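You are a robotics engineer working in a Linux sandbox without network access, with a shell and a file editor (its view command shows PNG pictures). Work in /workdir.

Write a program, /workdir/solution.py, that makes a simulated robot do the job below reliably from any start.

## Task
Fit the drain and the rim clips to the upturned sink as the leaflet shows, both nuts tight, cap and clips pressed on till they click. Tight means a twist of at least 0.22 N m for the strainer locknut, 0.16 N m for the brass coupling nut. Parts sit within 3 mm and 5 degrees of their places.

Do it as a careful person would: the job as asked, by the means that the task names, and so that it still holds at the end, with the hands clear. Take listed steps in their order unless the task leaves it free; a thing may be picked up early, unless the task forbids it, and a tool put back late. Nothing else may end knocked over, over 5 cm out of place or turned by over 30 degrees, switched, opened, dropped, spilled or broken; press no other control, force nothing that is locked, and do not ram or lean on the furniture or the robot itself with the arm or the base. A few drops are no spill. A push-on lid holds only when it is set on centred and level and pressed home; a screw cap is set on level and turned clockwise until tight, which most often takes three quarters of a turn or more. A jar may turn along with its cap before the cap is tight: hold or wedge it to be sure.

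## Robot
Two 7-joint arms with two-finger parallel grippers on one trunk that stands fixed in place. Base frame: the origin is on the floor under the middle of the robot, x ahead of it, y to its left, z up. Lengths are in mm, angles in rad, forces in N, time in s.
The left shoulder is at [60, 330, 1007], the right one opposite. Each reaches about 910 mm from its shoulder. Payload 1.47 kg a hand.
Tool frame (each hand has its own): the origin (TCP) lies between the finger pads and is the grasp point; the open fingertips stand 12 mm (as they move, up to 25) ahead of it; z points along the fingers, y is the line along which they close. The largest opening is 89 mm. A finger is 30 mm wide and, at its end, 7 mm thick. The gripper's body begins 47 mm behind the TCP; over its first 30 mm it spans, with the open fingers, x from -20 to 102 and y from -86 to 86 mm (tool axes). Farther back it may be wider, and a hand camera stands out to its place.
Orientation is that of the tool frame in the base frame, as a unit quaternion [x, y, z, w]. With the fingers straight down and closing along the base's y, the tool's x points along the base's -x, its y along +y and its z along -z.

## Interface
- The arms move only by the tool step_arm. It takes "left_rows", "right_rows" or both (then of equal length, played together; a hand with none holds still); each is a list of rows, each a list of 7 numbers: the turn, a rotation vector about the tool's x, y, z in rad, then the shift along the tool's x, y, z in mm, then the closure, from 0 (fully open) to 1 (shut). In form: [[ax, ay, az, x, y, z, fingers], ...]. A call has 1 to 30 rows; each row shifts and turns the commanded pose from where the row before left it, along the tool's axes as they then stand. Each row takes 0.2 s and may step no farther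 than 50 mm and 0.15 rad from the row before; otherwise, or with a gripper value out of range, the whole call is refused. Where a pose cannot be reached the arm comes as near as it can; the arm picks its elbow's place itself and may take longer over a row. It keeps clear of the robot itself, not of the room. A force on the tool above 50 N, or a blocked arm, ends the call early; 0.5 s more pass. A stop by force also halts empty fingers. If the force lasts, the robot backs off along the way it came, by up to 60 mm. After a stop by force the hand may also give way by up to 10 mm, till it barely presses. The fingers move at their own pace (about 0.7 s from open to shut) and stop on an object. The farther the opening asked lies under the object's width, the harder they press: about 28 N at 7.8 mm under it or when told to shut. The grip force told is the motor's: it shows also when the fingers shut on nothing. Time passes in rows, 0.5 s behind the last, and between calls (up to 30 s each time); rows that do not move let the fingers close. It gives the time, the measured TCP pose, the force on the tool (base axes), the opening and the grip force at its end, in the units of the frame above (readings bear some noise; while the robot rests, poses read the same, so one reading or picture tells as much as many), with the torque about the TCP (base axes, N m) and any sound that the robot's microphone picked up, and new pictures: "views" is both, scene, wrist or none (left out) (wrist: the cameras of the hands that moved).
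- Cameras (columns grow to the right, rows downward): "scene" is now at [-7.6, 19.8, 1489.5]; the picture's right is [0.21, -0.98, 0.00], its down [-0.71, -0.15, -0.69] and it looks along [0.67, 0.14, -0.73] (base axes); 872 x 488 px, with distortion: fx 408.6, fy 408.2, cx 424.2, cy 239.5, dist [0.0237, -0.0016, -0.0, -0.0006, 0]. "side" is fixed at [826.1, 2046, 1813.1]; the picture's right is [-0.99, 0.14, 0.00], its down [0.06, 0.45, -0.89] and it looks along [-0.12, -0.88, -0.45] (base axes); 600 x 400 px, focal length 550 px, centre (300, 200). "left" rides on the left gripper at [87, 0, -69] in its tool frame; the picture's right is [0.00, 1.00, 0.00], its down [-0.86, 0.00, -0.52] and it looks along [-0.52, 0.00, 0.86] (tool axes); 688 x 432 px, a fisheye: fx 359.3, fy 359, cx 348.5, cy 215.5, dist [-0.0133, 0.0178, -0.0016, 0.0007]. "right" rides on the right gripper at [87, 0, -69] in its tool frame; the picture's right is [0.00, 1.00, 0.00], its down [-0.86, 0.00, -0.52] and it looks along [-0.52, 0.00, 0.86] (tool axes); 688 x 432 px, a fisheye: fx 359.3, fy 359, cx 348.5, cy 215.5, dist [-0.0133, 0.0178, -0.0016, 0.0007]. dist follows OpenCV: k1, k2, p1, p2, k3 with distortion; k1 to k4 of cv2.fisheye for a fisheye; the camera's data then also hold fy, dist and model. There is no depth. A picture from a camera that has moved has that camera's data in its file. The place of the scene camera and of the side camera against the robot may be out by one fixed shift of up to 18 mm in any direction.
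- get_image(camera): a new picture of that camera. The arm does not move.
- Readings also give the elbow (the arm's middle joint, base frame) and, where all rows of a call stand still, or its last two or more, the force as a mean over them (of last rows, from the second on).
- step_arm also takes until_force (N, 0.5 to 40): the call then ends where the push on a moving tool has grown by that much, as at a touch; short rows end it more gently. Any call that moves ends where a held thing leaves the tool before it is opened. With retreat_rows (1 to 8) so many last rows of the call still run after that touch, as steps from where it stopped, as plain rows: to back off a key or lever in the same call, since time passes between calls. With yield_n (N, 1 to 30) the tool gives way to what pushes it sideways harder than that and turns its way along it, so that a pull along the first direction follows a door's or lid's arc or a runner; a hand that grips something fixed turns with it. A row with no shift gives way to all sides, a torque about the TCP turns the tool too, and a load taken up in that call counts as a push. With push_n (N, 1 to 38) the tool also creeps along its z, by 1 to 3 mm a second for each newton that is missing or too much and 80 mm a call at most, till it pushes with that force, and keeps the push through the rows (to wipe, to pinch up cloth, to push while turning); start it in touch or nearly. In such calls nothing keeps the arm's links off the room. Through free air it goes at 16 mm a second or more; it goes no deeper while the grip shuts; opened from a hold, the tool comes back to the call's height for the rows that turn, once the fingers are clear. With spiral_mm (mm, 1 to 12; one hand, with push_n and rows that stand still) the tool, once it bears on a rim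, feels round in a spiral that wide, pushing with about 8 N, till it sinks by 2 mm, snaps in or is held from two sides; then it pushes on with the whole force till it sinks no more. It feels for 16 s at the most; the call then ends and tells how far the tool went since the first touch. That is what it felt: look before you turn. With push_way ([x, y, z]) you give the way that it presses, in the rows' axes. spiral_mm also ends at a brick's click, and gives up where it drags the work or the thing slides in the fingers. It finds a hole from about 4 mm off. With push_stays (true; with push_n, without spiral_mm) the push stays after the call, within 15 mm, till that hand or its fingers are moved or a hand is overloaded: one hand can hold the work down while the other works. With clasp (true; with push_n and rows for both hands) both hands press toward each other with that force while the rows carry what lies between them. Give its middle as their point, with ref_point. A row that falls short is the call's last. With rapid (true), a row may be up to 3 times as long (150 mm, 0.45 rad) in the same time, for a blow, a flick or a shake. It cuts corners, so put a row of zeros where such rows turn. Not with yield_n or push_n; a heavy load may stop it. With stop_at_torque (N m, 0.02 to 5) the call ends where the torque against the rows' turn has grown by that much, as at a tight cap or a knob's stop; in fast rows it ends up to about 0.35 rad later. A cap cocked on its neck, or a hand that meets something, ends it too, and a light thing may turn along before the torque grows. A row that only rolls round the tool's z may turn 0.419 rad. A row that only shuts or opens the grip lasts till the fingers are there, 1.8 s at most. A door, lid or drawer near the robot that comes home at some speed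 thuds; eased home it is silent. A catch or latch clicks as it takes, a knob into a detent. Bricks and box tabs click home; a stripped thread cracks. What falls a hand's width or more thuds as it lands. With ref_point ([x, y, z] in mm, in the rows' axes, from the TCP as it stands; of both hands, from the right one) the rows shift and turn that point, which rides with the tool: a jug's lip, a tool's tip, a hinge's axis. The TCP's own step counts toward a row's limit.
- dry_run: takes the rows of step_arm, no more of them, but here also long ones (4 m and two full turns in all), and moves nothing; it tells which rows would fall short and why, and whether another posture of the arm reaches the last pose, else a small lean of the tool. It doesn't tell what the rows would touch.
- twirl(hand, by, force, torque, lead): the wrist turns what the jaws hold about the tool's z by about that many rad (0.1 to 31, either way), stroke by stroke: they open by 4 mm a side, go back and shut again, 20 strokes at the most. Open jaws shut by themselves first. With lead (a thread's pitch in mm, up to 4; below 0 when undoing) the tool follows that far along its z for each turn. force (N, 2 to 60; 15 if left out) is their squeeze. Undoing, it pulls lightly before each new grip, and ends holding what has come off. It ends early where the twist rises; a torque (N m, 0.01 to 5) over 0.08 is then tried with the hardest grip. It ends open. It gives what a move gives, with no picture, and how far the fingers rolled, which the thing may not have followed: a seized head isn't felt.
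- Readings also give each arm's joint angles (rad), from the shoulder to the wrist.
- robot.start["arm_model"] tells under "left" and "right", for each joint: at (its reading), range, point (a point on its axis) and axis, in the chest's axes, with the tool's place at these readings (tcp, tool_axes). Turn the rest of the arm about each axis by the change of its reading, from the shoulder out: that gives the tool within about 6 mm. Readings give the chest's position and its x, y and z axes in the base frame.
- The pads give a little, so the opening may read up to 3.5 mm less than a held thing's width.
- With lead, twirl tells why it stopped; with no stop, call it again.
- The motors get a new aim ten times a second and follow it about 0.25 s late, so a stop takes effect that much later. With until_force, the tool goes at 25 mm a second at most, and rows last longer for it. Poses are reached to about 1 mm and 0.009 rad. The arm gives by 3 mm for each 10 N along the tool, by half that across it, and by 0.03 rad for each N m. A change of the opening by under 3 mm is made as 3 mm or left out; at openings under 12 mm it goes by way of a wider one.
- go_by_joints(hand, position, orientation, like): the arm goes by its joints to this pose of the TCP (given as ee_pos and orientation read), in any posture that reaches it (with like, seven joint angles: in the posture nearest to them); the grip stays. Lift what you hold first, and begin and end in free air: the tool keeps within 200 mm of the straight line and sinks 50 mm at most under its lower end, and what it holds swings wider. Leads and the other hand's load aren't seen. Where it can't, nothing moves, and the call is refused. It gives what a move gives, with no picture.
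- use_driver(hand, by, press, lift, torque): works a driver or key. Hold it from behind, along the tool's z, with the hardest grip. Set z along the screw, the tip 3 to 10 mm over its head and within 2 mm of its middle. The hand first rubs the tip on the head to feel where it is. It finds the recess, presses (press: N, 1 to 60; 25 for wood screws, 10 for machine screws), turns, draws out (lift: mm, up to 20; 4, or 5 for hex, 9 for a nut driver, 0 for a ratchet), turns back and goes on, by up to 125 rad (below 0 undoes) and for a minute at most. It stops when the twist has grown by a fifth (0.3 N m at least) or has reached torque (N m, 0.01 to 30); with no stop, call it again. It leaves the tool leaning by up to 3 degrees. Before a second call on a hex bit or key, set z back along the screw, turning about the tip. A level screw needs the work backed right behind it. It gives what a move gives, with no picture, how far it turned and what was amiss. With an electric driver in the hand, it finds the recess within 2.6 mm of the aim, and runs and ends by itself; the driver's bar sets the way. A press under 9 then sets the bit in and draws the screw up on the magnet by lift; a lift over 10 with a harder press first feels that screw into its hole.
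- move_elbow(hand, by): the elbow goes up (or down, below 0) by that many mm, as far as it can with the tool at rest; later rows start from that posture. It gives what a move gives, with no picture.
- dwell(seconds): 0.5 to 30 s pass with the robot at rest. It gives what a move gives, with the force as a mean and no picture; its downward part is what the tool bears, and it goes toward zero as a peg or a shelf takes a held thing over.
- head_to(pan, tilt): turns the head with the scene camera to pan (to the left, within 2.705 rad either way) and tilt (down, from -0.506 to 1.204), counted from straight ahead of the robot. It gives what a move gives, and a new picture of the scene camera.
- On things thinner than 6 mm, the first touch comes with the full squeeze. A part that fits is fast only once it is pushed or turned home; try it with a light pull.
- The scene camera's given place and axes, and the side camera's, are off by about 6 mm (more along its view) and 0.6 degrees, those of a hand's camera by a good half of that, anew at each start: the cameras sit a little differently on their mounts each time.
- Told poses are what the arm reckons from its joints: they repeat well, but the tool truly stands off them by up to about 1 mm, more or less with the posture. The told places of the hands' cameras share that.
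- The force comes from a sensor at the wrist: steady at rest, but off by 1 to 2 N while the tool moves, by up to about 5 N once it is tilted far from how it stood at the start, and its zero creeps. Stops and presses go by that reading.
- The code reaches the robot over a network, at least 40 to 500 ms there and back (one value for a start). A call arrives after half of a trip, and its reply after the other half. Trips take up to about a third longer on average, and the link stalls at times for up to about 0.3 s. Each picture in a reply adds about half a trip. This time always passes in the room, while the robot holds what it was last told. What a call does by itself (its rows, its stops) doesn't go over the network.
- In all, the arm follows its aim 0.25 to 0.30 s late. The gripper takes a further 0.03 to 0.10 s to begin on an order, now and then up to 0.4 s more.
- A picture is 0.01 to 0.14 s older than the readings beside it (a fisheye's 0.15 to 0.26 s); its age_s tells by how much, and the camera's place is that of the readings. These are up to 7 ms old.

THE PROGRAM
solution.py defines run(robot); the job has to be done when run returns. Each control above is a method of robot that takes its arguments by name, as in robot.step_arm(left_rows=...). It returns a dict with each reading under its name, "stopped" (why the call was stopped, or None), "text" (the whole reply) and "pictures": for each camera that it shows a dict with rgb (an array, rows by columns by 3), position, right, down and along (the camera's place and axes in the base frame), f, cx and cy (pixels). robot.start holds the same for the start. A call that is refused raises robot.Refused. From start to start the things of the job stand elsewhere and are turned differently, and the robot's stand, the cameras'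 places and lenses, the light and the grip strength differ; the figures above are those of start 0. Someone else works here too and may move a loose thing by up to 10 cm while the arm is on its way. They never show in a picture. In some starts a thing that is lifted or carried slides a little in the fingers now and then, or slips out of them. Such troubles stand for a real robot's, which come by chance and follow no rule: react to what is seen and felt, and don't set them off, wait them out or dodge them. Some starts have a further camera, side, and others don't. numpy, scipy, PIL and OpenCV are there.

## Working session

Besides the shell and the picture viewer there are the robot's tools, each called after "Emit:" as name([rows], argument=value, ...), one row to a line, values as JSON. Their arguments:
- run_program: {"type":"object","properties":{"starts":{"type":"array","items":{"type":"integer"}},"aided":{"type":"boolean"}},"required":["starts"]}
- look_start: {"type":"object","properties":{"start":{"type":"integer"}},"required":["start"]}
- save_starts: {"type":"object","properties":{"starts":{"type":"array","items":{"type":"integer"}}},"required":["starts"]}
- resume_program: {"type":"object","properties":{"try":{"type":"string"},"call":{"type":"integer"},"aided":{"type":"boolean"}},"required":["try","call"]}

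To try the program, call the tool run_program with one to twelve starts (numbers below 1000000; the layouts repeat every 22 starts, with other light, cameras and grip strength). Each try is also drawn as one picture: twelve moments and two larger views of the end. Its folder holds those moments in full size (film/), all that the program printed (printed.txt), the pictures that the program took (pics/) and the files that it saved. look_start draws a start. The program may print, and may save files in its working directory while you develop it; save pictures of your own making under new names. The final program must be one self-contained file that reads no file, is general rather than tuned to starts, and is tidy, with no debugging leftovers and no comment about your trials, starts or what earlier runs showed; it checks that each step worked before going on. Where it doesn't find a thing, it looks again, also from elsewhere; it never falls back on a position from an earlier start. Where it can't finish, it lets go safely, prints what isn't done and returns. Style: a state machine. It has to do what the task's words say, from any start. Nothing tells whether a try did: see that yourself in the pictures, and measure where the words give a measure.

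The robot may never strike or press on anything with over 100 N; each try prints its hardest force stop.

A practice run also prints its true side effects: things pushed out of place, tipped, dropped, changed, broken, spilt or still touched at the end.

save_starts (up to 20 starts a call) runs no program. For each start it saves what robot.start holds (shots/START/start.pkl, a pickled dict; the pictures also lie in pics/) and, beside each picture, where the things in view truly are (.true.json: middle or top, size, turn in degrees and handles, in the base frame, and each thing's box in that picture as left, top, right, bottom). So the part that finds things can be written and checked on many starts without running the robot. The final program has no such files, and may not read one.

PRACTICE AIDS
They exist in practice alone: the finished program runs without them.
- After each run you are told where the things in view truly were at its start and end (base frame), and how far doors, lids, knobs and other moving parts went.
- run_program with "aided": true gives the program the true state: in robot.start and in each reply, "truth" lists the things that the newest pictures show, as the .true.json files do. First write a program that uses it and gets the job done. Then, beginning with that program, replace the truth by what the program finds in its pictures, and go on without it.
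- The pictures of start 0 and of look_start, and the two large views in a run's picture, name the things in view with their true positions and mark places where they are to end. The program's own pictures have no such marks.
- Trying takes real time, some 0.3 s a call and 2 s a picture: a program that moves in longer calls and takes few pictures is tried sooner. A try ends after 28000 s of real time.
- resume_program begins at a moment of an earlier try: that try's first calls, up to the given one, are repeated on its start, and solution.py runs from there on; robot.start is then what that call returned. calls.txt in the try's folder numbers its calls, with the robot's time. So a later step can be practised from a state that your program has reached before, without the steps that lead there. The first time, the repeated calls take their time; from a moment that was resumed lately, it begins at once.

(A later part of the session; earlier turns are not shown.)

```bash
cd /workdir; cat src/s4.py
```

```text
# ---------------------------------------------------------------- the arms

class Trouble(Exception):
    """A step did not go as planned."""


class Dropped(Trouble):
    """The held part has left the fingers."""


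class Arm:
    """One arm: where it was told to be (aim), where it is (at), and what it holds."""

    def __init__(self, robot, hand):
        self.robot, self.hand = robot, hand
        self.side = 1 if hand == "left" else -1
        self.shoulder = np.add(robot.start["chest position"], [60, 330 * self.side, 0])
        self.closure, self.mount, self.clicks, self.parked = 0.0, None, 0, False
        self.held = None    # the part in the fingers, with its pose in the tool frame
        self.width = 0.0    # and its width between the pads
        self.read(robot.start, restart=True)

    def read(self, reply, restart=False):
        def reading(name):
            return np.array(reply[f"{self.hand}_{name}"], float)
        self.reply, self.stopped = reply, reply.get("stopped")
        self.at = pose(reading("ee_pos"), Rotation.from_quat(reading("orientation")).as_matrix())
        self.force, self.joints = reading("contact_force"), reading("joint angles")
        self.gap = float(reading("finger_gap"))
        self.clicks += any(sound in row for row in reply["text"].splitlines()
                           if row.startswith("heard") for sound in ("snap", "click"))
        if restart or self.stopped or "commanded pose is now" in reply["text"]:
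            self.aim = self.at
        if self.held and (self.gap < self.width - 5 or "left the tool" in (self.stopped or "")):
            self.held = None
            raise Dropped("it slipped out of the fingers")

    def follow(self, path, about=(0, 0, 0), **options):
        """Steps through tool poses, one a row. Tells whether it got to the end."""
        self.parked = False
        for first in range(0, len(path), 30):
            rows = []
            for goal in path[first:first + 30]:
                step = inverse(self.aim) @ goal
                rows.append([*turn_of(step).tolist(), *(apply(step, about) - about).tolist(), self.closure])
                self.aim = goal
            if any(about):
                options["ref_point"] = [float(value) for value in about]
            self.read(self.robot.step_arm(**{self.hand + "_rows": rows}, **options))
            if self.stopped:
                return False
        return True

    def move(self, goal, pace=20, **options):
        """Goes straight to a pose, by pace mm a row."""
        way, spin = goal[:3, 3] - self.aim[:3, 3], turn_of(goal @ inverse(self.aim))
        count = int(max(length(way) / pace, length(spin) / 0.13)) + 1
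        return self.follow([pose(self.aim[:3, 3] + way * share, turn(spin * share) @ self.aim[:3, :3])
                            for share in np.arange(1, count + 1) / count], **options)

    def shift(self, way, pace=20, **options):
        return self.move(shifted(self.aim, way), pace, **options)

    def bring(self, point, place):
        """Corrects the aim until a point of the tool frame stands at a place."""
        for _ in range(2):
            miss = place - apply(self.at, point)
            if length(miss) > 8:
                raise Trouble("the arm fell short")
            if length(miss[:2]) < 0.35 and abs(miss[2]) < 0.8:
                break
            self.shift(miss)

    def wait(self, rows=1, **options):
        return self.follow([self.aim] * rows, **options)

    def open_to(self, gap):
        self.closure = float(np.clip(1 - gap / WIDEST, 0, 1))

    def let_go(self, gap):
        self.held = None
        self.open_to(gap)
        self.wait()

    def look(self):
        self.wait(views="wrist")
        picture = self.reply["pictures"][self.hand]
        if self.mount is None:
            self.mount = find_mount(View(picture, self.at, self.gap, np.zeros(6)))
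        return View(picture, self.at, self.gap, self.mount)

    def press(self, force, depth):
        """Pushes straight down, steering against the arm's sideways give, and eases off again.

        Ends at the force, at the depth, or at a click. Returns the way that the aim took.
        """
        start, idle, clicks, went = self.at, self.force, self.clicks, -Z
        for _ in range(10):
            push = self.force - idle
            if push[2] > force - 1.5 or start[2, 3] - self.at[2, 3] > depth or self.clicks > clicks:
                break
            steer = 0.8 * (start - self.at)[:2, 3] + 0.3 * push[:2]
            way = np.append(np.clip(steer, -3, 3), -np.clip(force - push[2], 2, 4.5))
            went = went + way
            level = turn(0.7 * turn_of(start @ inverse(self.at)))
            if not self.move(pose(self.aim[:3, 3] + way, level @ self.aim[:3, :3])):
                break
        self.move(shifted(start, min(self.at[2, 3] - start[2, 3], 0) * Z), 12)
        return went

    def push(self, force, way):
        """Lets the tool creep along a way until it pushes with a force."""
        self.wait(8, push_n=force, push_way=(unit(way) @ self.aim[:3, :3]).tolist())
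        self.aim = self.at

    def feel(self, goal, force=4):
        """Goes gently toward a pose, as far as the first touch. Returns what is left of the way."""
        self.move(goal, 5, until_force=force)
        return length((goal - self.at)[:3, 3]) if self.stopped else 0.0

    def shut(self, width):
        """Grips something of a known width."""
        self.open_to(width - 10)
        self.wait()
        if abs(self.gap - width) > 4.5:
            raise Trouble("the fingers did not get hold of it")

    def wrist(self, tool):
        return tool[:3, 3] - 247 * tool[:3, 2] - self.shoulder

    def slack(self, tool):
        """How much farther out the arm could reach."""
        wrist = self.wrist(tool)
        along = wrist @ tool[:3, 2]
        return 648.9 - np.hypot(np.sqrt(wrist @ wrist - along ** 2) - 76, along)

    def bearing(self, place):
        return np.arctan2(*(place - self.shoulder)[1::-1])

    def twist(self, tool):
        """The tool's heading, counted from the one that leaves the wrist untwisted."""
        return wrap(tool_angles(tool)[0] - self.bearing(tool[:3, 3]))

    def is_wound_up(self):
        return abs(self.joints[2]) > 1.3 or abs(self.joints[4]) > 2.0

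    def swing_to(self, goal):
        """Goes to a pose in free air by the joints, ending in an easy posture."""
        like = [-self.side * float(self.bearing(goal[:3, 3])), 0.3, 0, 1.6, 0, 0.7, 0]
        try:
            self.read(self.robot.go_by_joints(
                hand=self.hand, position=goal[:3, 3].tolist(), like=like,
                orientation=Rotation.from_matrix(goal[:3, :3]).as_quat().tolist()))
            self.aim = goal
        except self.robot.Refused:
            self.move(goal, 40)


def outlook(target, heading, tilt, distance):
    """The tool pose that shows a target just clear of the fingertips."""
    axes = tool_axes(heading, tilt)
    sight = axes @ [-np.sin(24 * DEG), 0, np.cos(24 * DEG)]
    return pose(target - distance * sight - axes @ CAMERA_PLACE, axes)


# ---------------------------------------------------------------- planning

class Relief:
    """Height maps of what the gripper has to keep off, all of which stands on the bench."""
    CORNER = np.array([-330, -800])
    CELLS = (700, 1600)

    def __init__(self, scene, without=None):
        self.back = inverse(scene.board)
        fixed, loose = np.full((2, *self.CELLS), BOARD_TOP - BOARD_THICK, np.float32)
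        for shape, at in [(BENCH, scene.board), (LEAFLET, scene.board)] + scene.assembly():
            for solid in shape.solids:
                self.draw(fixed, apply(at, solid.skin(9)))
        for part in scene.loose:
            if part is not without:
                self.draw(loose, apply(part.at, part.kind.skin))
        self.close = np.maximum(self.widened(fixed, 1), self.widened(loose, 3))
        if without:
            self.draw(loose, apply(without.at, without.kind.skin))
        self.wide = self.widened(np.maximum(fixed, loose), 10) + 4

    def cells(self, points):
        cells = np.round(apply(self.back, points)[:, :2] - self.CORNER).astype(np.int32)
        return np.clip(cells, 0, np.subtract(self.CELLS, 1)).astype(np.int32)

    def draw(self, heights, points):
        mask = np.zeros(self.CELLS, np.uint8)
        cv2.fillConvexPoly(mask, cv2.convexHull(self.cells(points)[:, ::-1].copy()), 1)
        np.maximum(heights, points[:, 2].max(), out=heights, where=mask > 0)

    @staticmethod
    def widened(heights, by):
        return cv2.dilate(heights, cv2.getStructuringElement(cv2.MORPH_ELLIPSE, (2 * by + 1,) * 2))

    def sunk(self, heights, points):
        return float((heights[tuple(self.cells(points).T)] - points[:, 2]).max())

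    def lift(self, tool, *gaps):
        """How far the gripper, at these openings, has to be raised to touch nothing."""
        return max(self.sunk(heights, apply(tool, points)) for gap in gaps
                   for heights, points in zip((self.close, self.wide), gripper_points(round(gap))))

    def route(self, arm, goal):
        """Tool poses that lead from the arm's aim, over everything, to a goal."""
        points = [*gripper_points(round(arm.gap)), *gripper_points(round(WIDEST * (1 - arm.closure)))]
        points = np.concatenate(points + ([apply(arm.held.at, arm.held.kind.skin)] if arm.held else []))
        ends = np.array([[*at[:3, 3], arm.bearing(at[:3, 3]) + arm.twist(at), *tool_angles(at)[1:]]
                         for at in (arm.aim, goal)])
        scale = np.array([1, 1, 1, 200, 200, 200]) / (26 if arm.held else 40)
        stations = np.linspace(*ends, int(length((ends[1] - ends[0]) * scale) * 4) + 3)

        def tool(station):
            return pose(station[:3], tool_axes(*station[3:]))
        for _ in range(2):
            safe = np.array([s[2] + self.sunk(self.wide, apply(tool(s), points)) + 6 for s in stations])
            safe = maximum_filter1d(safe, 5)
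            safe = np.minimum(np.maximum.accumulate(safe), np.maximum.accumulate(safe[::-1])[::-1])
            stations[:, 2] = np.maximum(stations[:, 2], safe)
            for station in stations:
                station[:3] += unit(arm.wrist(tool(station)) * [1, 1, 0]) * min(arm.slack(tool(station)) - 3, 0)
        stations = np.vstack([ends[0], stations, ends[1]])
        steps = np.diff(stations, axis=0) * scale * [1, 1, 1.4, 1, 1, 1]
        rows = np.maximum(np.linalg.norm(steps[:, :3], axis=1),
                          np.abs(np.diff(stations[:, 3:], axis=0)).sum(1) / 0.14)
        rows = np.append(0, np.cumsum(rows + 1e-6))
        marks = np.linspace(0, rows[-1], int(rows[-1]) + 2)[1:]
        return [tool(s) for s in np.transpose([np.interp(marks, rows, column) for column in stations.T])]


@dataclass
class Grip:
    """A way to hold a part: the tool's pose in the part's frame."""
    tool: np.ndarray
    width: float
    cost: float = 0.0
    spare: float = 0.0    # how much higher it may be taken where the ground is in the way


def grip(spin, tilt, back, height, width, aside=0.0, **options):
    place = turn(spin * DEG * Z) @ [-back, aside, height]
    return Grip(pose(place, tool_axes(spin * DEG, tilt * DEG)), width, **options)


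def fitting_grips(kind):
    """The grips in which a part can be put in its place."""
    if kind is CLIP:
        return [grip(spin, 60, 23.1, 29, 28, spare=2) for spin in (90, 270)]
    ways = {
        GASKET: [dict(tilt=0, back=0, height=25.6, width=8.5, aside=s * 25.7, spare=1.5) for s in (1, -1)],
        FIBRE: [dict(tilt=0, back=0, height=tip_of(60) - 2.5, width=60, spare=3.2)],
        LOCKNUT: [dict(tilt=0, back=0, height=tip_of(59) + 2, width=59, spare=5)],
        WASHER: [dict(tilt=0, back=0, height=tip_of(33) + 4.5, width=33, spare=3)],
        TAILPIECE: [dict(tilt=60, back=11.3, height=59.5, width=38, spare=6),
                    dict(tilt=45, back=9, height=66, width=38, spare=6, cost=2)],
        BRASS_NUT: [dict(tilt=60, back=11.3, height=25.5, width=54.5, spare=3)],
        CAP: [dict(tilt=60, back=10, height=26, width=44.6, spare=3),
              dict(tilt=45, back=3, height=28.6, width=44.6, spare=3, cost=2)]}
    return [grip(spin, **way) for way in ways[kind] for spin in range(0, 360, 15)]


def carrying_grips(kind):
    """All grips that will do to move a part or to turn it over."""
    spans = [(turn(90 * DEG * X), kind.middle, kind.height)]
    if kind is CLIP:
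        spans += [(np.eye(3), 13 * Z, 14), (turn(90 * DEG * Z), 13 * Z, 28)]
    else:
        spans += [(turn(spin * DEG * Z), kind.middle, 2 * kind.radius) for spin in range(0, 180, 30)]
    grips = []
    for (axes, centre, width), flip, swing, aside in product(spans, (0, 180), range(0, 360, 15), (-9, 0, 9)):
        axes = axes @ turn(swing * DEG * Y) @ turn(flip * DEG * Z)
        reach = max(tip_of(width) - max(6, min(kind.height, kind.radius) / 2), 5)
        grips.append(Grip(pose(centre - axes @ [aside, 0, reach], axes), width, abs(aside) / 20, 4))
    return grips


def strain(arm, tool):
    """How awkward a tool pose is for an arm: infinite if it is out of reach."""
    slack, twist = min(arm.slack(tool), arm.slack(shifted(tool, 30 * Z)) + 5), abs(arm.twist(tool))
    if slack < 5 or twist > 165 * DEG:
        return np.inf
    return (twist / 1.5) ** 2 + (max(25 - slack, 0) / 12) ** 2


def approach_to(tool):
    """From where the fingers close in on a pose, with the place in the camera's sight."""
    return shifted(tool, 30 * Z - 30 * tool[:3, 2])


@dataclass
class Hold:
    """A grip on a part at some pose, as the room allows it."""
    grip: Grip
    opening: float
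    cost: float


def hold(arm, relief, grip, at, exact=False):
    """How a grip can be had on a part at a pose, or None. Unless exact, it may be taken higher."""
    tool, best = at @ grip.tool, None
    _, tilt, lean = tool_angles(tool)
    if abs(lean) > 35 * DEG or not -50 * DEG < tilt < 80 * DEG:
        return None
    cost = grip.cost + strain(arm, tool) + 3 * abs(lean)
    for play in (16, 10) if np.isfinite(cost) else ():
        opening = min(grip.width + (play if grip.width > 10 else 0.75 * play), WIDEST)
        rise = max(relief.lift(tool, opening, grip.width) + 0.2, 0)
        taken = shifted(tool, (0 if exact else rise) * Z)
        way = (approach_to(taken) - taken)[:3, 3]
        if rise <= (1.0 if exact else grip.spare) and all(
                relief.lift(shifted(taken, share * way), opening) < 0 for share in (0.2, 0.5, 1)):
            tight = max(relief.lift(shifted(taken, side * 3 * tool[:3, 1]), opening) for side in (1, -1)) > 2
            found = Hold(Grip(inverse(at) @ taken, grip.width), opening,
                         cost + rise / 3 + (16 - play) / 6 + 1.5 * tight)
            best = found if best is None or found.cost < best.cost else best
    return best


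def best_hold(arm, relief, grips, at):
    holds = [hold(arm, relief, grip, at) for grip in grips]
    return min(filter(None, holds), key=lambda found: found.cost, default=None)


def best_seat(arm, relief, kind, tool, place):
    """How a part is best turned to go onto its place, with the tool at a pose in its frame, or None.

    A clip may lean along its tab where the arm is too short otherwise.
    """
    spins, leans = (range(0, 360, 15), [0]) if kind.is_round else ((0, 180), range(0, 19, 3))
    best, least = None, np.inf
    for spin, lean in product(spins, leans):
        seat = turned(place @ pose(axes=turn(spin * DEG * Z)), -lean * DEG * place[:3, 1], place[:3, 3])
        seat = shifted(seat, (place[2, 3] - apply(seat, kind.skin)[:, 2].min()) * Z)
        cost = strain(arm, shifted(seat @ tool, (kind.deep - kind.home) * Z)) + 0.4 * lean
        if cost < least and (kind.is_round or relief.lift(shifted(seat @ tool, Z), 28, 40) < 1.5):
            best, least = seat, cost
    return best


def best_press(arm, relief, top, gap):
    """The tool pose that sets the lower edge of the fingertips on a point, or None."""
    tools = [pose(top, tool_axes(heading * DEG, tilt * DEG)) @ pose([PAD_HALF - 0.2, 0, -tip_of(gap)])
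             for heading in range(-180, 180, 10) for tilt in (30, 40, 50, 60)]
    tools.sort(key=lambda tool: strain(arm, tool) + abs(tool_angles(tool)[1] - 40 * DEG))
    return next((tool for tool in tools if np.isfinite(strain(arm, tool))
                 and relief.lift(shifted(tool, 3 * Z), gap) < 0), None)


def free_places(scene, relief, kind, near):
    """Clear, level places on the board, those near a place first."""
    places = apply(scene.board, [(x, y, 0) for x in range(-105, 60, 20) for y in range(-390, 391, 20)])
    rings = np.concatenate([circle(share * max(kind.radius, kind.height / 2), 0, 6)[:, :3] for share in (0.5, 1)])
    free = [p for p in places if relief.sunk(relief.wide, p + rings) < 4.5]
    free.sort(key=lambda place: length(place - near))
    return [p.middle for p in distinct([Part(kind, pose(p), -i) for i, p in enumerate(free)], 45)]


def plan_shift(scene, relief, part, carriers, fitter):
    """How to put a part where, and so, that the fitter can get a fitting grip on it.

    Returns the arm that does it, its hold and the part's new pose; or None.
    """
    kind, grips = part.kind, fitting_grips(part.kind)
    ease = apply(scene.board, [-70, 270 * fitter.side, 0])
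    options = []
    for place, axes in product(free_places(scene, relief, kind, ease)[:10], ways_to_lie(kind)):
        at = scene.settled(kind, place, axes)
        then = best_hold(fitter, relief, grips, at)
        if then:
            options.append((then.cost + slant(at) * kind.is_round, at))
    options.sort(key=lambda option: option[0])
    for arm in carriers:
        holds = [hold(arm, relief, grip, part.at) for grip in carrying_grips(kind)]
        best, least = None, np.inf
        for first in sorted(filter(None, holds), key=lambda found: found.cost)[:40]:
            for cost, at in options:
                if first.cost + cost >= least:
                    break
                for spin in range(0, 360, 30) if kind.is_round else (0,):
                    spun = at @ pose(axes=turn(spin * DEG * Z))
                    last = hold(arm, relief, first.grip, spun, exact=True)
                    if last and first.cost + cost + last.cost < least:
                        best, least = (arm, first, spun), first.cost + cost + last.cost
        if best:
            return best
    return None
```

```bash
cd /workdir; cat src/s5.py; cat dev/hooks.py
```

```text
# ---------------------------------------------------------------- the job

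MOST_SETBACKS = 8    # for one part
RIM_TAPS = [r * np.array([np.cos(a), np.sin(a), 0]) for r, count in ((0, 1), (0.9, 6), (1.8, 8))
            for a in np.arange(count) * 2 * np.pi / count]
TAB_TAPS = [by * Y for by in (0, 0.7, -0.7, 1.4, -1.4, 2.1, -2.1)]


@dataclass(eq=False)
class Step:
    """One part to be fitted."""
    kind: Kind
    hand: str
    home: np.ndarray      # its pose in the sink's frame
    fast: bool = False    # whether it has been felt or heard to be fast
    setbacks: int = 0
    searches: int = 0


class Job:
    """The state machine. A state is a method that does its part and returns the next state."""

    def __init__(self, robot):
        self.robot = robot
        self.arms = {hand: Arm(robot, hand) for hand in ("left", "right")}
        self.steps = [Step(kind, kind.hand, pose(kind.home * Z)) for kind in DRAIN_PARTS]
        self.steps += [Step(CLIP, "left" if tab[1] > 0 else "right", pose(tab)) for tab in TABS]
        self.scene = Scene(pose([710, 130, BOARD_TOP]))
        self.arm = self.arms["left"]    # the arm at work
        self.part = None                # the loose part that it is after
        self.hold = None                # how it will grip that
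        self.staging = None             # the pose to which it moves that first, if any
        self.clicks = 0                 # how many clicks were heard before this step

    @property
    def step(self):
        return self.steps[0]

    @property
    def place(self):
        return self.scene.sink @ self.step.home

    def run(self):
        state = self.locate
        while state:
            try:
                state = state()
            except (Trouble, self.robot.Refused) as trouble:
                state = self.after(trouble, state)

    def after(self, trouble, state):
        """The state that follows a setback."""
        print(f"{self.step.kind.name if self.steps else 'end'}, {state.__name__}: {trouble}")
        if state == self.finish:
            return self.report
        if state == self.give_up or not self.steps:
            return self.finish
        self.step.setbacks += 1
        if self.step.setbacks > MOST_SETBACKS:
            return self.give_up
        return self.locate if state == self.locate else self.recover

    # ---- moving about

    def parking(self, arm):
        place = apply(self.scene.board, [-200, 430 * arm.side, 270])
        return pose(place, tool_axes(arm.bearing(place), 30 * DEG))

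    def go(self, arm, goal):
        if not arm.follow(Relief(self.scene).route(arm, goal)):
            raise Trouble(arm.stopped)
        if arm.is_wound_up() and not arm.held and goal[2, 3] > BOARD_TOP + 240:
            arm.swing_to(goal)
        if length((goal - arm.at)[:3, 3]) > 8:
            raise Trouble("the arm fell short")

    def park(self, arm):
        if not arm.parked:
            self.go(arm, self.parking(arm))
            arm.parked = True

    def take_turn(self, hand):
        """Gets the other arm out of the way."""
        for arm in self.arms.values():
            if arm.hand != hand:
                self.arm = arm
                self.park(arm)
        self.arm = self.arms[hand]
        return self.arm

    def clear(self, tool):
        """A pose, raised as far as the gripper needs."""
        rise = Relief(self.scene).lift(tool, self.arm.gap, WIDEST * (1 - self.arm.closure))
        return shifted(tool, max(rise + 1, 0) * Z)

    def stance(self, kind, grip):
        """The tool pose in which the arm at work holds a part, in a grip, at the step's place."""
        seat = best_seat(self.arm, Relief(self.scene), kind, grip.tool, self.place)
        if seat is None:
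            raise Trouble("the hand cannot get to its place")
        return seat @ grip.tool

    # ---- finding things

    def locate(self):
        """Finds the sink, and with it the board."""
        left, right = self.arms.values()
        right.swing_to(self.parking(right))
        for across in (0, 200, -150):
            left.swing_to(outlook(apply(self.scene.board, across * Y), 0, 31 * DEG, 380))
            sink = find_sink([left.look()])
            if sink is not None:
                self.scene, right.parked = Scene(sink), True
                return self.begin
        raise Trouble("the sink is not in sight")

    def begin(self):
        """Starts on the next part."""
        self.clicks = sum(arm.clicks for arm in self.arms.values())
        if not self.steps:
            return self.finish
        return self.plan if self.scene.loose and not self.arms[self.step.hand].parked else self.search

    def outlooks(self):
        """Where to look for a part, the likeliest places first: (hand, target, tilt, distance)."""
        side = self.arms[self.step.hand].side
        spots = [(-10, 270, 31, 380), (-50, 350, 15, 340), (-10, 0, 31, 400), (-150, 160, 10, 340),
                 (120, 250, 45, 380), (-10, -270, 31, 380), (-150, -160, 10, 340), (120, -250, 45, 380),
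                 (-20, 540, 31, 380), (-20, -540, 31, 380)]
        return [("left" if y * side >= 0 else "right", apply(self.scene.board, [x, y * side, 0]), tilt, distance)
                for x, y, tilt, distance in spots]

    def search(self):
        """Looks over the bench, from one place after another, until the part is seen."""
        step, outlooks = self.step, self.outlooks()
        if step.searches >= 2 * len(outlooks):
            return self.give_up
        hand, target, tilt, distance = outlooks[step.searches % len(outlooks)]
        step.searches += 1
        arm = self.take_turn(hand)
        arm.open_to(WIDEST)
        self.go(arm, outlook(target, 0, tilt * DEG, distance))
        view, astray = arm.look(), step.setbacks > 0 or step.searches > 1
        kinds = [kind for kind in DRAIN_PARTS + [CLIP] if any(s.kind is kind for s in self.steps)]
        self.scene.survey(view, [k for k in kinds if k.hand in (hand, "")], self.scene.sites(hand), False)
        if astray:
            self.scene.survey(view, [step.kind], self.scene.sites(), True)
        if self.candidates():
            return self.plan
        return self.inspect if step.searches % len(outlooks) == 3 else self.search

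    def candidates(self):
        """The loose parts that could serve for this step. Clips stay on their side while they can."""
        parts = [part for part in self.scene.loose if part.kind is self.step.kind]
        if self.step.kind is not CLIP:
            return sorted(parts, key=lambda part: -part.score)[:1]
        side = self.arms[self.step.hand].side
        near = [part for part in parts if apply(inverse(self.scene.board), part.middle)[1] * side > 0]
        return near or (parts if self.step.searches > 5 else [])

    # ---- fetching

    def choose(self, parts):
        """Settles on one of some parts and on a hold, or on moving it to where one can be had."""
        fitter = self.arms[self.step.hand]
        reliefs = {part: Relief(self.scene, part) for part in parts}
        holds = {part: best_hold(fitter, reliefs[part], fitting_grips(part.kind), part.at) for part in parts}
        for part in sorted(parts, key=lambda p: (p.tries, holds[p].cost if holds[p] else np.inf)):
            carriers = sorted(self.arms.values(), key=lambda arm: arm is not fitter)
            way = (fitter, holds[part], None) if holds[part] else plan_shift(
                self.scene, reliefs[part], part, carriers, fitter)
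            if way:
                arm, self.hold, self.staging = way
                self.part = part
                return self.take_turn(arm.hand)
        return None

    def plan(self):
        parts = self.candidates()
        if not parts:
            return self.search
        if self.choose(parts):
            return self.approach
        self.part = min(parts, key=lambda part: part.tries)
        arm = self.take_turn(self.step.hand)
        arm.open_to(WIDEST)
        self.go(arm, self.clear(outlook(self.part.middle, arm.bearing(self.part.middle), 35 * DEG, 230)))
        self.study()
        if self.choose([self.part]):
            return self.approach
        self.part.tries += 1
        raise Trouble("there is no way to get hold of it")

    def study(self):
        """Takes a close look at the part that the arm is after."""
        seen = self.scene.study(self.arm.look(), self.part)
        if seen is None:
            self.scene.loose.remove(self.part)
            raise Trouble("it is not where it was seen")
        self.part.at, self.part.score = seen.at, seen.score

    def approach(self):
        """Brings the open fingers before the part, and looks again till it lies as expected."""
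        for _ in range(4):
            arm, tool = self.arm, self.part.at @ self.hold.grip.tool
            arm.open_to(self.hold.opening)
            self.go(arm, approach_to(tool))
            self.study()
            if not self.choose([self.part]):
                break
            change = inverse(tool) @ self.part.at @ self.hold.grip.tool
            if self.arm is arm and length(change[:3, 3]) < 12 and length(turn_of(change)) < 25 * DEG:
                return self.grasp
        self.part.tries += 1
        raise Trouble("its pose is not clear")

    def grasp(self):
        arm, part, grip = self.arm, self.part, self.hold.grip
        tool = part.at @ grip.tool
        arm.open_to(self.hold.opening)
        arm.move(approach_to(tool))
        arm.bring(np.zeros(3), approach_to(tool)[:3, 3])
        try:
            if arm.feel(shifted(tool, (arm.aim - approach_to(tool))[:3, 3]), 5) > 3:
                raise Trouble("something is in the way of the fingers")
            arm.shut(grip.width)
        except Trouble:
            arm.let_go(self.hold.opening)
            arm.move(approach_to(arm.at), 10)
            raise
        self.scene.loose.remove(part)
        short = apply(inverse(tool), arm.at[:3, 3]) * [1, 0, 1]
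        arm.held, arm.width = Part(part.kind, shifted(inverse(grip.tool), -short)), grip.width
        return self.carry if self.staging is None else self.set_down

    def set_down(self):
        """Puts the held part where it can be gripped anew, or else back where it was."""
        arm, part = self.arm, self.part
        if self.staging is None:
            part.tries += 1
        else:
            part.at = self.staging
        tool = part.at @ inverse(arm.held.at)
        self.go(arm, shifted(tool, 20 * Z))
        arm.feel(shifted(tool, -3 * Z), 3)
        arm.let_go(arm.width + 10)
        self.scene.loose.append(part)
        arm.move(approach_to(arm.at), 12)
        return self.plan

    # ---- setting on

    def hover(self):
        """The tool pose that holds the part upright just over its place, or None."""
        kind, tool = self.step.kind, inverse(self.arm.held.at)
        seat = best_seat(self.arm, Relief(self.scene), kind, tool, self.place)
        return None if seat is None else shifted(seat @ tool, (kind.entry - kind.home + 4) * Z)

    def take_aim(self, doubt):
        """Measures the part in the hand and its place in one picture. Returns how far they were off."""
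        arm, step, view = self.arm, self.step, self.arm.look()
        before = view.tool @ arm.held.at
        seen = find_in_hand(view, step.kind, before)
        if seen is None:
            raise Trouble("it cannot be made out in the fingers")
        arm.held.at = inverse(view.tool) @ seen.at
        if not self.scene.sight(view, step.kind, step.home, doubt, [(step.kind.shape, seen.at)]) and doubt > 1:
            raise Trouble("its place cannot be made out")
        return np.linalg.norm(apply(seen.at, step.kind.skin) - apply(before, step.kind.skin), axis=1).max()

    def carry(self):
        """Takes the part to where the camera sees both it and its place."""
        hover = self.hover()
        if hover is None:
            return self.set_down
        ahead = turn(tool_angles(hover)[0] * Z) @ X
        self.go(self.arm, self.clear(shifted(hover, 12 * Z - self.step.kind.stand_off * ahead)))
        self.take_aim(3)
        return self.align

    def align(self):
        """Holds the part just over its place, and makes sure that it has not slid meanwhile."""
        for _ in range(4):
            hover = self.hover()
            if hover is None:
                return self.set_down
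            self.arm.move(hover)
            if self.take_aim(0.6) < 2.5:
                self.arm.move(self.hover())
                return self.insert
        raise Trouble("it keeps sliding in the fingers")

    def insert(self):
        """Lowers the part. Where it comes to bear too high, tries again a little to the side."""
        arm, kind = self.arm, self.step.kind
        foot, centre = arm.held.at[:3, 3], self.place[:3, 3] - kind.home * Z
        sag = apply(arm.aim, foot)[2] - apply(arm.aim @ arm.held.at, kind.skin)[:, 2].min()
        centre[2] += 0 if kind.is_round else sag
        level, spot, ends = kind.entry + 3, centre, []
        taps = RIM_TAPS if kind.is_round else TAB_TAPS
        while kind is not GASKET and len(ends) < len(taps):
            offset = self.scene.sink[:3, :3] @ taps[len(ends)]
            arm.bring(foot, spot + offset + level * Z)
            arm.feel(shifted(arm.aim, (kind.home - level - 2) * Z), 3.5)
            if kind is TAILPIECE:
                arm.press(19, apply(arm.at, foot)[2] - self.place[2, 3] - 1)
            end = apply(arm.at, foot)[2] - centre[2]
            if end < kind.deep or (kind is WASHER and ends and end < max(ends) - 1.8):
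                return self.release
            if ends and end < min(ends) - 6:
                spot, ends = spot + offset, []
            ends.append(end)
            level = end + 2.5
            arm.shift((level - apply(arm.aim, foot)[2] + centre[2]) * Z)
        if kind is GASKET:
            arm.bring(foot, centre + kind.deep * Z)
            return self.release
        raise Trouble("it does not go on")

    def release(self):
        arm = self.arm
        arm.move(arm.at)
        arm.let_go(arm.width + 12)
        arm.move(approach_to(arm.at) if self.step.kind is not GASKET else shifted(arm.at, 15 * Z), 12)
        return self.inspect

    # ---- fastening

    def inspect(self):
        """Looks at the part on its place, and decides what is left to do about it."""
        step, kind = self.step, self.step.kind
        arm = self.take_turn("left" if kind is BRASS_NUT else step.hand)
        arm.open_to(WIDEST)
        grip = fitting_grips(FIBRE if kind is GASKET else kind)[0]
        self.go(arm, self.clear(approach_to(self.stance(kind, grip))))
        part = self.scene.on_place(arm.look(), kind, step.home)
        if part is None:
            step.fast = False
            return self.search
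        offset = (part.at - self.place)[:3, 3]
        if slant(part.at) > 10 * DEG or length(offset[:2]) > 4 or (kind is WASHER and offset[2] > 2.2):
            self.scene.loose.append(part)
            raise Trouble("it sits askew")
        if kind is WASHER or (kind in (FIBRE, TAILPIECE) and offset[2] < 1.8):
            step.fast = True
        if kind in (CAP, CLIP) and sum(arm.clicks for arm in self.arms.values()) > self.clicks:
            step.fast = True
        if step.fast:
            step.fast = False
            if offset[2] > 3.5:
                raise Trouble("it is not home")
            print(f"{kind.name} fitted")
            self.scene.fitted.append(Part(kind, self.steps.pop(0).home))
            return self.begin
        self.part = part
        return {GASKET: self.press_ring, FIBRE: self.press_ring, LOCKNUT: self.wind_locknut,
                BRASS_NUT: self.wind_nut}.get(kind, self.press_home)

    def press_ring(self):
        """Pushes a ring down the drain with a fingertip on either side."""
        arm, kind, gap = self.arm, self.step.kind, 52.5
        heading = arm.bearing(self.place[:3, 3]) + self.step.setbacks % 2 * 90 * DEG
        tips, top = tip_of(gap) * Z, self.place[:3, 3] + kind.height * Z
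        tool = pose(top + tips, tool_axes(heading, 0))
        over = shifted(tool, (DRAIN_TOP - kind.home) * Z)
        arm.open_to(gap)
        arm.move(over)
        arm.bring(tips, apply(over, tips))
        arm.feel(shifted(arm.aim, (tool - over)[:3, 3] - 3 * Z))
        for force, opening in ((15, gap), (26, gap - 1.5), (38, gap - 3)):
            arm.open_to(opening)
            arm.push(force, -Z)
            left = arm.at[2, 3] - tip_of(arm.gap) - top[2]
            if left < 1.2:
                break
        arm.let_go(70)
        arm.move(over)
        self.step.fast = abs(left) < 2
        if not self.step.fast:
            raise Trouble("it does not go down")
        return self.inspect

    def wind_locknut(self):
        arm, width = self.arm, 2 * LOCKNUT.radius
        home = pose(self.place[:3, 3] + (tip_of(width) + 3) * Z, tool_axes(arm.bearing(self.place[:3, 3]), 0))
        tool = shifted(home, max(self.part.at[2, 3] - self.place[2, 3], 0) * Z)
        arm.open_to(width + 14)
        arm.move(approach_to(tool))
        arm.bring(np.zeros(3), approach_to(tool)[:3, 3])
        arm.feel(shifted(tool, (arm.aim - approach_to(tool))[:3, 3]))
        arm.shut(width)
        while not self.step.fast and arm.at[2, 3] > home[2, 3] - 2.5:
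            left = (arm.at[2, 3] - home[2, 3] + 3) * np.pi
            arm.read(self.robot.twirl(hand=arm.hand, by=min(max(left, 5), 31), force=20, torque=0.3, lead=2),
                     restart=True)
            if arm.stopped:
                arm.shut(width)
                arm.follow([turned(arm.aim, -0.05 * row * Z, arm.aim[:3, 3]) for row in range(1, 13)],
                           stop_at_torque=0.33)
                self.step.fast = "torque" in (arm.stopped or "")
                break
        arm.move(arm.at)
        arm.let_go(width + 14)
        arm.move(approach_to(arm.at))
        if not self.step.fast:
            raise Trouble("it is not tight yet")
        return self.inspect

    def wind_nut(self):
        """Turns the coupling nut from the side, stroke by stroke, as the tailpiece stands over it."""
        arm, width, centre = self.arm, 2 * BRASS_NUT.radius, 13 * Z
        axis = np.append(self.part.at[:2, 3], self.place[2, 3] + 11.5)
        bearing, height = arm.bearing(axis), max(self.part.at[2, 3] - self.place[2, 3], 0)

        def at(twist, height):
            return pose(axis + height * Z, tool_axes(bearing + twist, 60 * DEG)) @ pose(-centre)

        def sweep(twist, height, pace, **options):
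            ends = [[arm.twist(arm.aim @ pose(centre)), apply(arm.aim, centre)[2] - axis[2]], [twist, height]]
            count = int(abs(twist - ends[0][0]) / pace) + 2
            arm.follow([at(*station) for station in np.linspace(*ends, count)[1:]], centre, **options)
        arm.open_to(width + 14)
        self.go(arm, approach_to(at(0, height)))
        if arm.feel(at(0, height)) > 3:
            raise Trouble("something is in the way of the fingers")
        stops = 0
        for _ in range(18):
            first, last = (20 * DEG, -25 * DEG) if stops else (72 * DEG, -73 * DEG)
            sweep(first, height, 0.36, rapid=True)
            arm.shut(width)
            sweep(last, max(height - (first - last) / np.pi, 0), 0.05 if stops else 0.14, stop_at_torque=0.33)
            stops = stops + 1 if "torque" in (arm.stopped or "") else 0
            height = apply(arm.at, centre)[2] - axis[2]
            arm.let_go(width + 14)
            if stops == 2:
                break
        sweep(0, height, 0.14)
        arm.move(approach_to(arm.aim))
        self.step.fast = stops == 2
        if not self.step.fast:
            raise Trouble("it is not tight yet")
        return self.inspect

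    def press_home(self):
        """Presses on the top of the tailpiece, the cap or a clip with the fingertips."""
        arm, kind, part = self.arm, self.step.kind, self.part
        gap, top = 27 if kind.is_round else 0, apply(part.at, kind.height * Z)
        self.scene.fitted.append(Part(kind, inverse(self.scene.sink) @ part.at))
        try:
            tool = best_press(arm, Relief(self.scene), top, gap)
            if tool is None:
                raise Trouble("the hand cannot get at it")
            arm.open_to(gap)
            self.go(arm, shifted(tool, 10 * Z))
        finally:
            self.scene.fitted.pop()
        edge, clicks = apply(inverse(tool), top), arm.clicks
        arm.bring(edge, top + 8 * Z)
        arm.feel(shifted(arm.aim, -16 * Z), 3)
        left = apply(arm.at, edge)[2] - self.place[2, 3] - kind.height
        way = arm.press(26, left - 0.5 if kind is TAILPIECE else left + 3)
        if arm.clicks == clicks and (kind is not TAILPIECE or
                                     apply(arm.at, edge)[2] > self.place[2, 3] + kind.height + 1):
            arm.push(38, way)
        left = apply(arm.at, edge)[2] - self.place[2, 3] - kind.height
        arm.move(shifted(tool, 15 * Z), 10)
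        self.step.fast = left < 1.5 if kind is TAILPIECE else arm.clicks > clicks
        if not self.step.fast:
            raise Trouble("it does not go home")
        return self.inspect

    # ---- setbacks and the end

    def recover(self):
        """Lets things settle, then goes on from what the hand still holds."""
        arm = self.arm
        arm.aim = arm.at
        arm.wait(5)
        if arm.held:
            return self.carry if self.staging is None and self.step.setbacks % 3 else self.set_down
        arm.let_go(min(arm.gap + 12, WIDEST))
        self.step.searches = 0
        if self.candidates():
            return self.plan
        return self.inspect if length((arm.at - self.place)[:2, 3]) < 70 else self.search

    def give_up(self):
        if self.arm.held:
            self.staging = None
            self.set_down()
        return self.finish

    def finish(self):
        for arm in self.arms.values():
            if not arm.parked:
                arm.let_go(min(arm.gap + 12, WIDEST))
            self.park(arm)
        return self.report

    def report(self):
        names = [step.kind.name for step in self.steps]
        print("Not done: " + ", ".join(names) if names else "All parts are fitted.")


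def run(robot):
    Job(robot).run()


# ================= development hooks
import pickle as _pk, time as _tm, traceback as _tb
np.set_printoptions(precision=1, suppress=True, linewidth=220)
_LOOKS, _JOB = [], []
_NAMES = {'gasket': GASKET, 'fiber': FIBRE, 'locknut': LOCKNUT, 'washer': WASHER, 'chrome': TAILPIECE, 'brass': BRASS_NUT, 'cap': CAP, 'clip': CLIP}
def _kind(o):
    return next((v for k, v in _NAMES.items() if k in o['name']), None)
def _ang(T): return '%d/%d/%d' % tuple(np.round(tool_angles(T) / DEG))
def _err(part):
    t = [o for o in (_LOOKS[-1]['truth'] or []) if _kind(o) is part.kind] if _LOOKS else []
    if not t: return ''
    o = min(t, key=lambda o: length(o['centre'] - part.middle))
    return 'err %s tilt %s' % (part.middle - o['centre'], o.get('tilt'))
def _say(part): return 'None' if part is None else '%s %s sl %.0f sc %.2f %s' % (part.kind.name, part.middle, slant(part.at) / DEG, part.score, _err(part))
def _wrap(owner, name, after):
    old = getattr(owner, name)
    def new(*a, **k):
        r = old(*a, **k); after(r, *a, **k); return r
    new.__name__ = name; setattr(owner, name, new)
def _looked(view, arm):
    J = _JOB[0]
    _LOOKS.append(dict(n=len(_LOOKS), hand=arm.hand, tool=view.tool, gap=view.gap, mount=arm.mount, state=J.state_name, time=arm.reply['time_s'],
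        pic={**view.picture, 'rgb': cv2.imencode('.jpg', view.picture['rgb'], [cv2.IMWRITE_JPEG_QUALITY, 97])[1]}, truth=arm.reply.get('truth'),
        sink=J.scene.sink, board=J.scene.board, fitted=[(p.kind.name, p.at) for p in J.scene.fitted], loose=[(p.kind.name, p.at) for p in J.scene.loose],
        held=arm.held and arm.held.at, kind=J.step.kind.name, home=J.step.home, part=J.part and J.part.at))
    print('   look', len(_LOOKS) - 1, arm.hand[0], arm.at[:3, 3], _ang(arm.at))
_wrap(Arm, 'look', _looked)
_wrap(Scene, 'study', lambda r, *a: print('   study', _say(r)))
_wrap(Scene, 'on_place', lambda r, *a: print('   on_place', _say(r)))
_wrap(Scene, 'survey', lambda r, s, *a: print('   survey', '; '.join('%s %s %.2f' % (p.kind.name[:6], p.middle[:2], p.score) for p in s.loose)))
_wrap(Scene, 'sight', lambda r, s, *a: print('   sight', r, s.sink[:3, 3], '%.1f' % (turn_of(s.sink)[2] / DEG), [o['centre'] for o in (_LOOKS[-1]['truth'] or []) if 'bar sink' in o['name']]))
_wrap(Arm, 'feel', lambda r, a, *b: print('   feel left %.1f' % r, a.at[:3, 3], 'f', a.force, 'part' if a.held else '', apply(a.at, a.held.at[:3, 3]) - [0, 0, 752] if a.held else ''))
_wrap(Arm, 'shut', lambda r, a, w: print('   shut', w, a.gap) if _JOB[0].state_name != 'wind_nut' else None)
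_wrap(Arm, 'push', lambda r, a, f, w: print('   push', f, unit(w) * 10, a.at[:3, 3], 'f', a.force, 'gap', a.gap, 'clicks', a.clicks))
_wrap(Arm, 'press', lambda r, a, f, d: print('   press', f, '%.1f' % d, r, a.at[:3, 3], 'clicks', a.clicks))
_old_fih = find_in_hand
def find_in_hand(view, kind, expected):
    r = _old_fih(view, kind, expected)
    if r is not None:
        ch = inverse(view.tool) @ r.at @ inverse(expected) @ view.tool
        print('   in hand', _say(r), 'slid', (r.middle - apply(expected, kind.middle)) @ view.tool[:3, :3], turn_of(ch) / DEG)
    return r
_old_read = Arm.read
def _read(self, reply, restart=False):
    heard = [l for l in reply['text'].splitlines() if l.startswith('heard')]
    st = reply.get('stopped')
    if heard or (st and 'as much as was asked' not in st): print('   >', reply['time_s'], heard or '', (st or '')[:150])
    _old_read(self, reply, restart)
Arm.read = _read
def _run(self):
    _JOB.append(self); state = self.first if hasattr(self, 'first') else self.locate
    try:
        while state:
            self.state_name = state.__name__
            print('%.0f %s' % (max(a.reply['time_s'] for a in self.arms.values()), state.__name__),
                  *((self.arm.hand, _ang(self.part.at @ self.hold.grip.tool), 'w', self.hold.grip.width, 'c %.1f' % self.hold.cost, 'stage' if self.staging is not None else '') if state == self.approach else ()))
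            try:
                state = state()
            except (Trouble, self.robot.Refused) as trouble:
                print('!!', end=' '); state = self.after(trouble, state)
    except Exception:
        print(_tb.format_exc()[-900:])
    finally:
        _pk.dump(_LOOKS, open('looks.pkl', 'wb'))
        print('\n' + ' ' * 1500 + '\nEND', max(a.reply['time_s'] for a in self.arms.values()), 'left:', [s.kind.name for s in self.steps])
Job.run = _run
```

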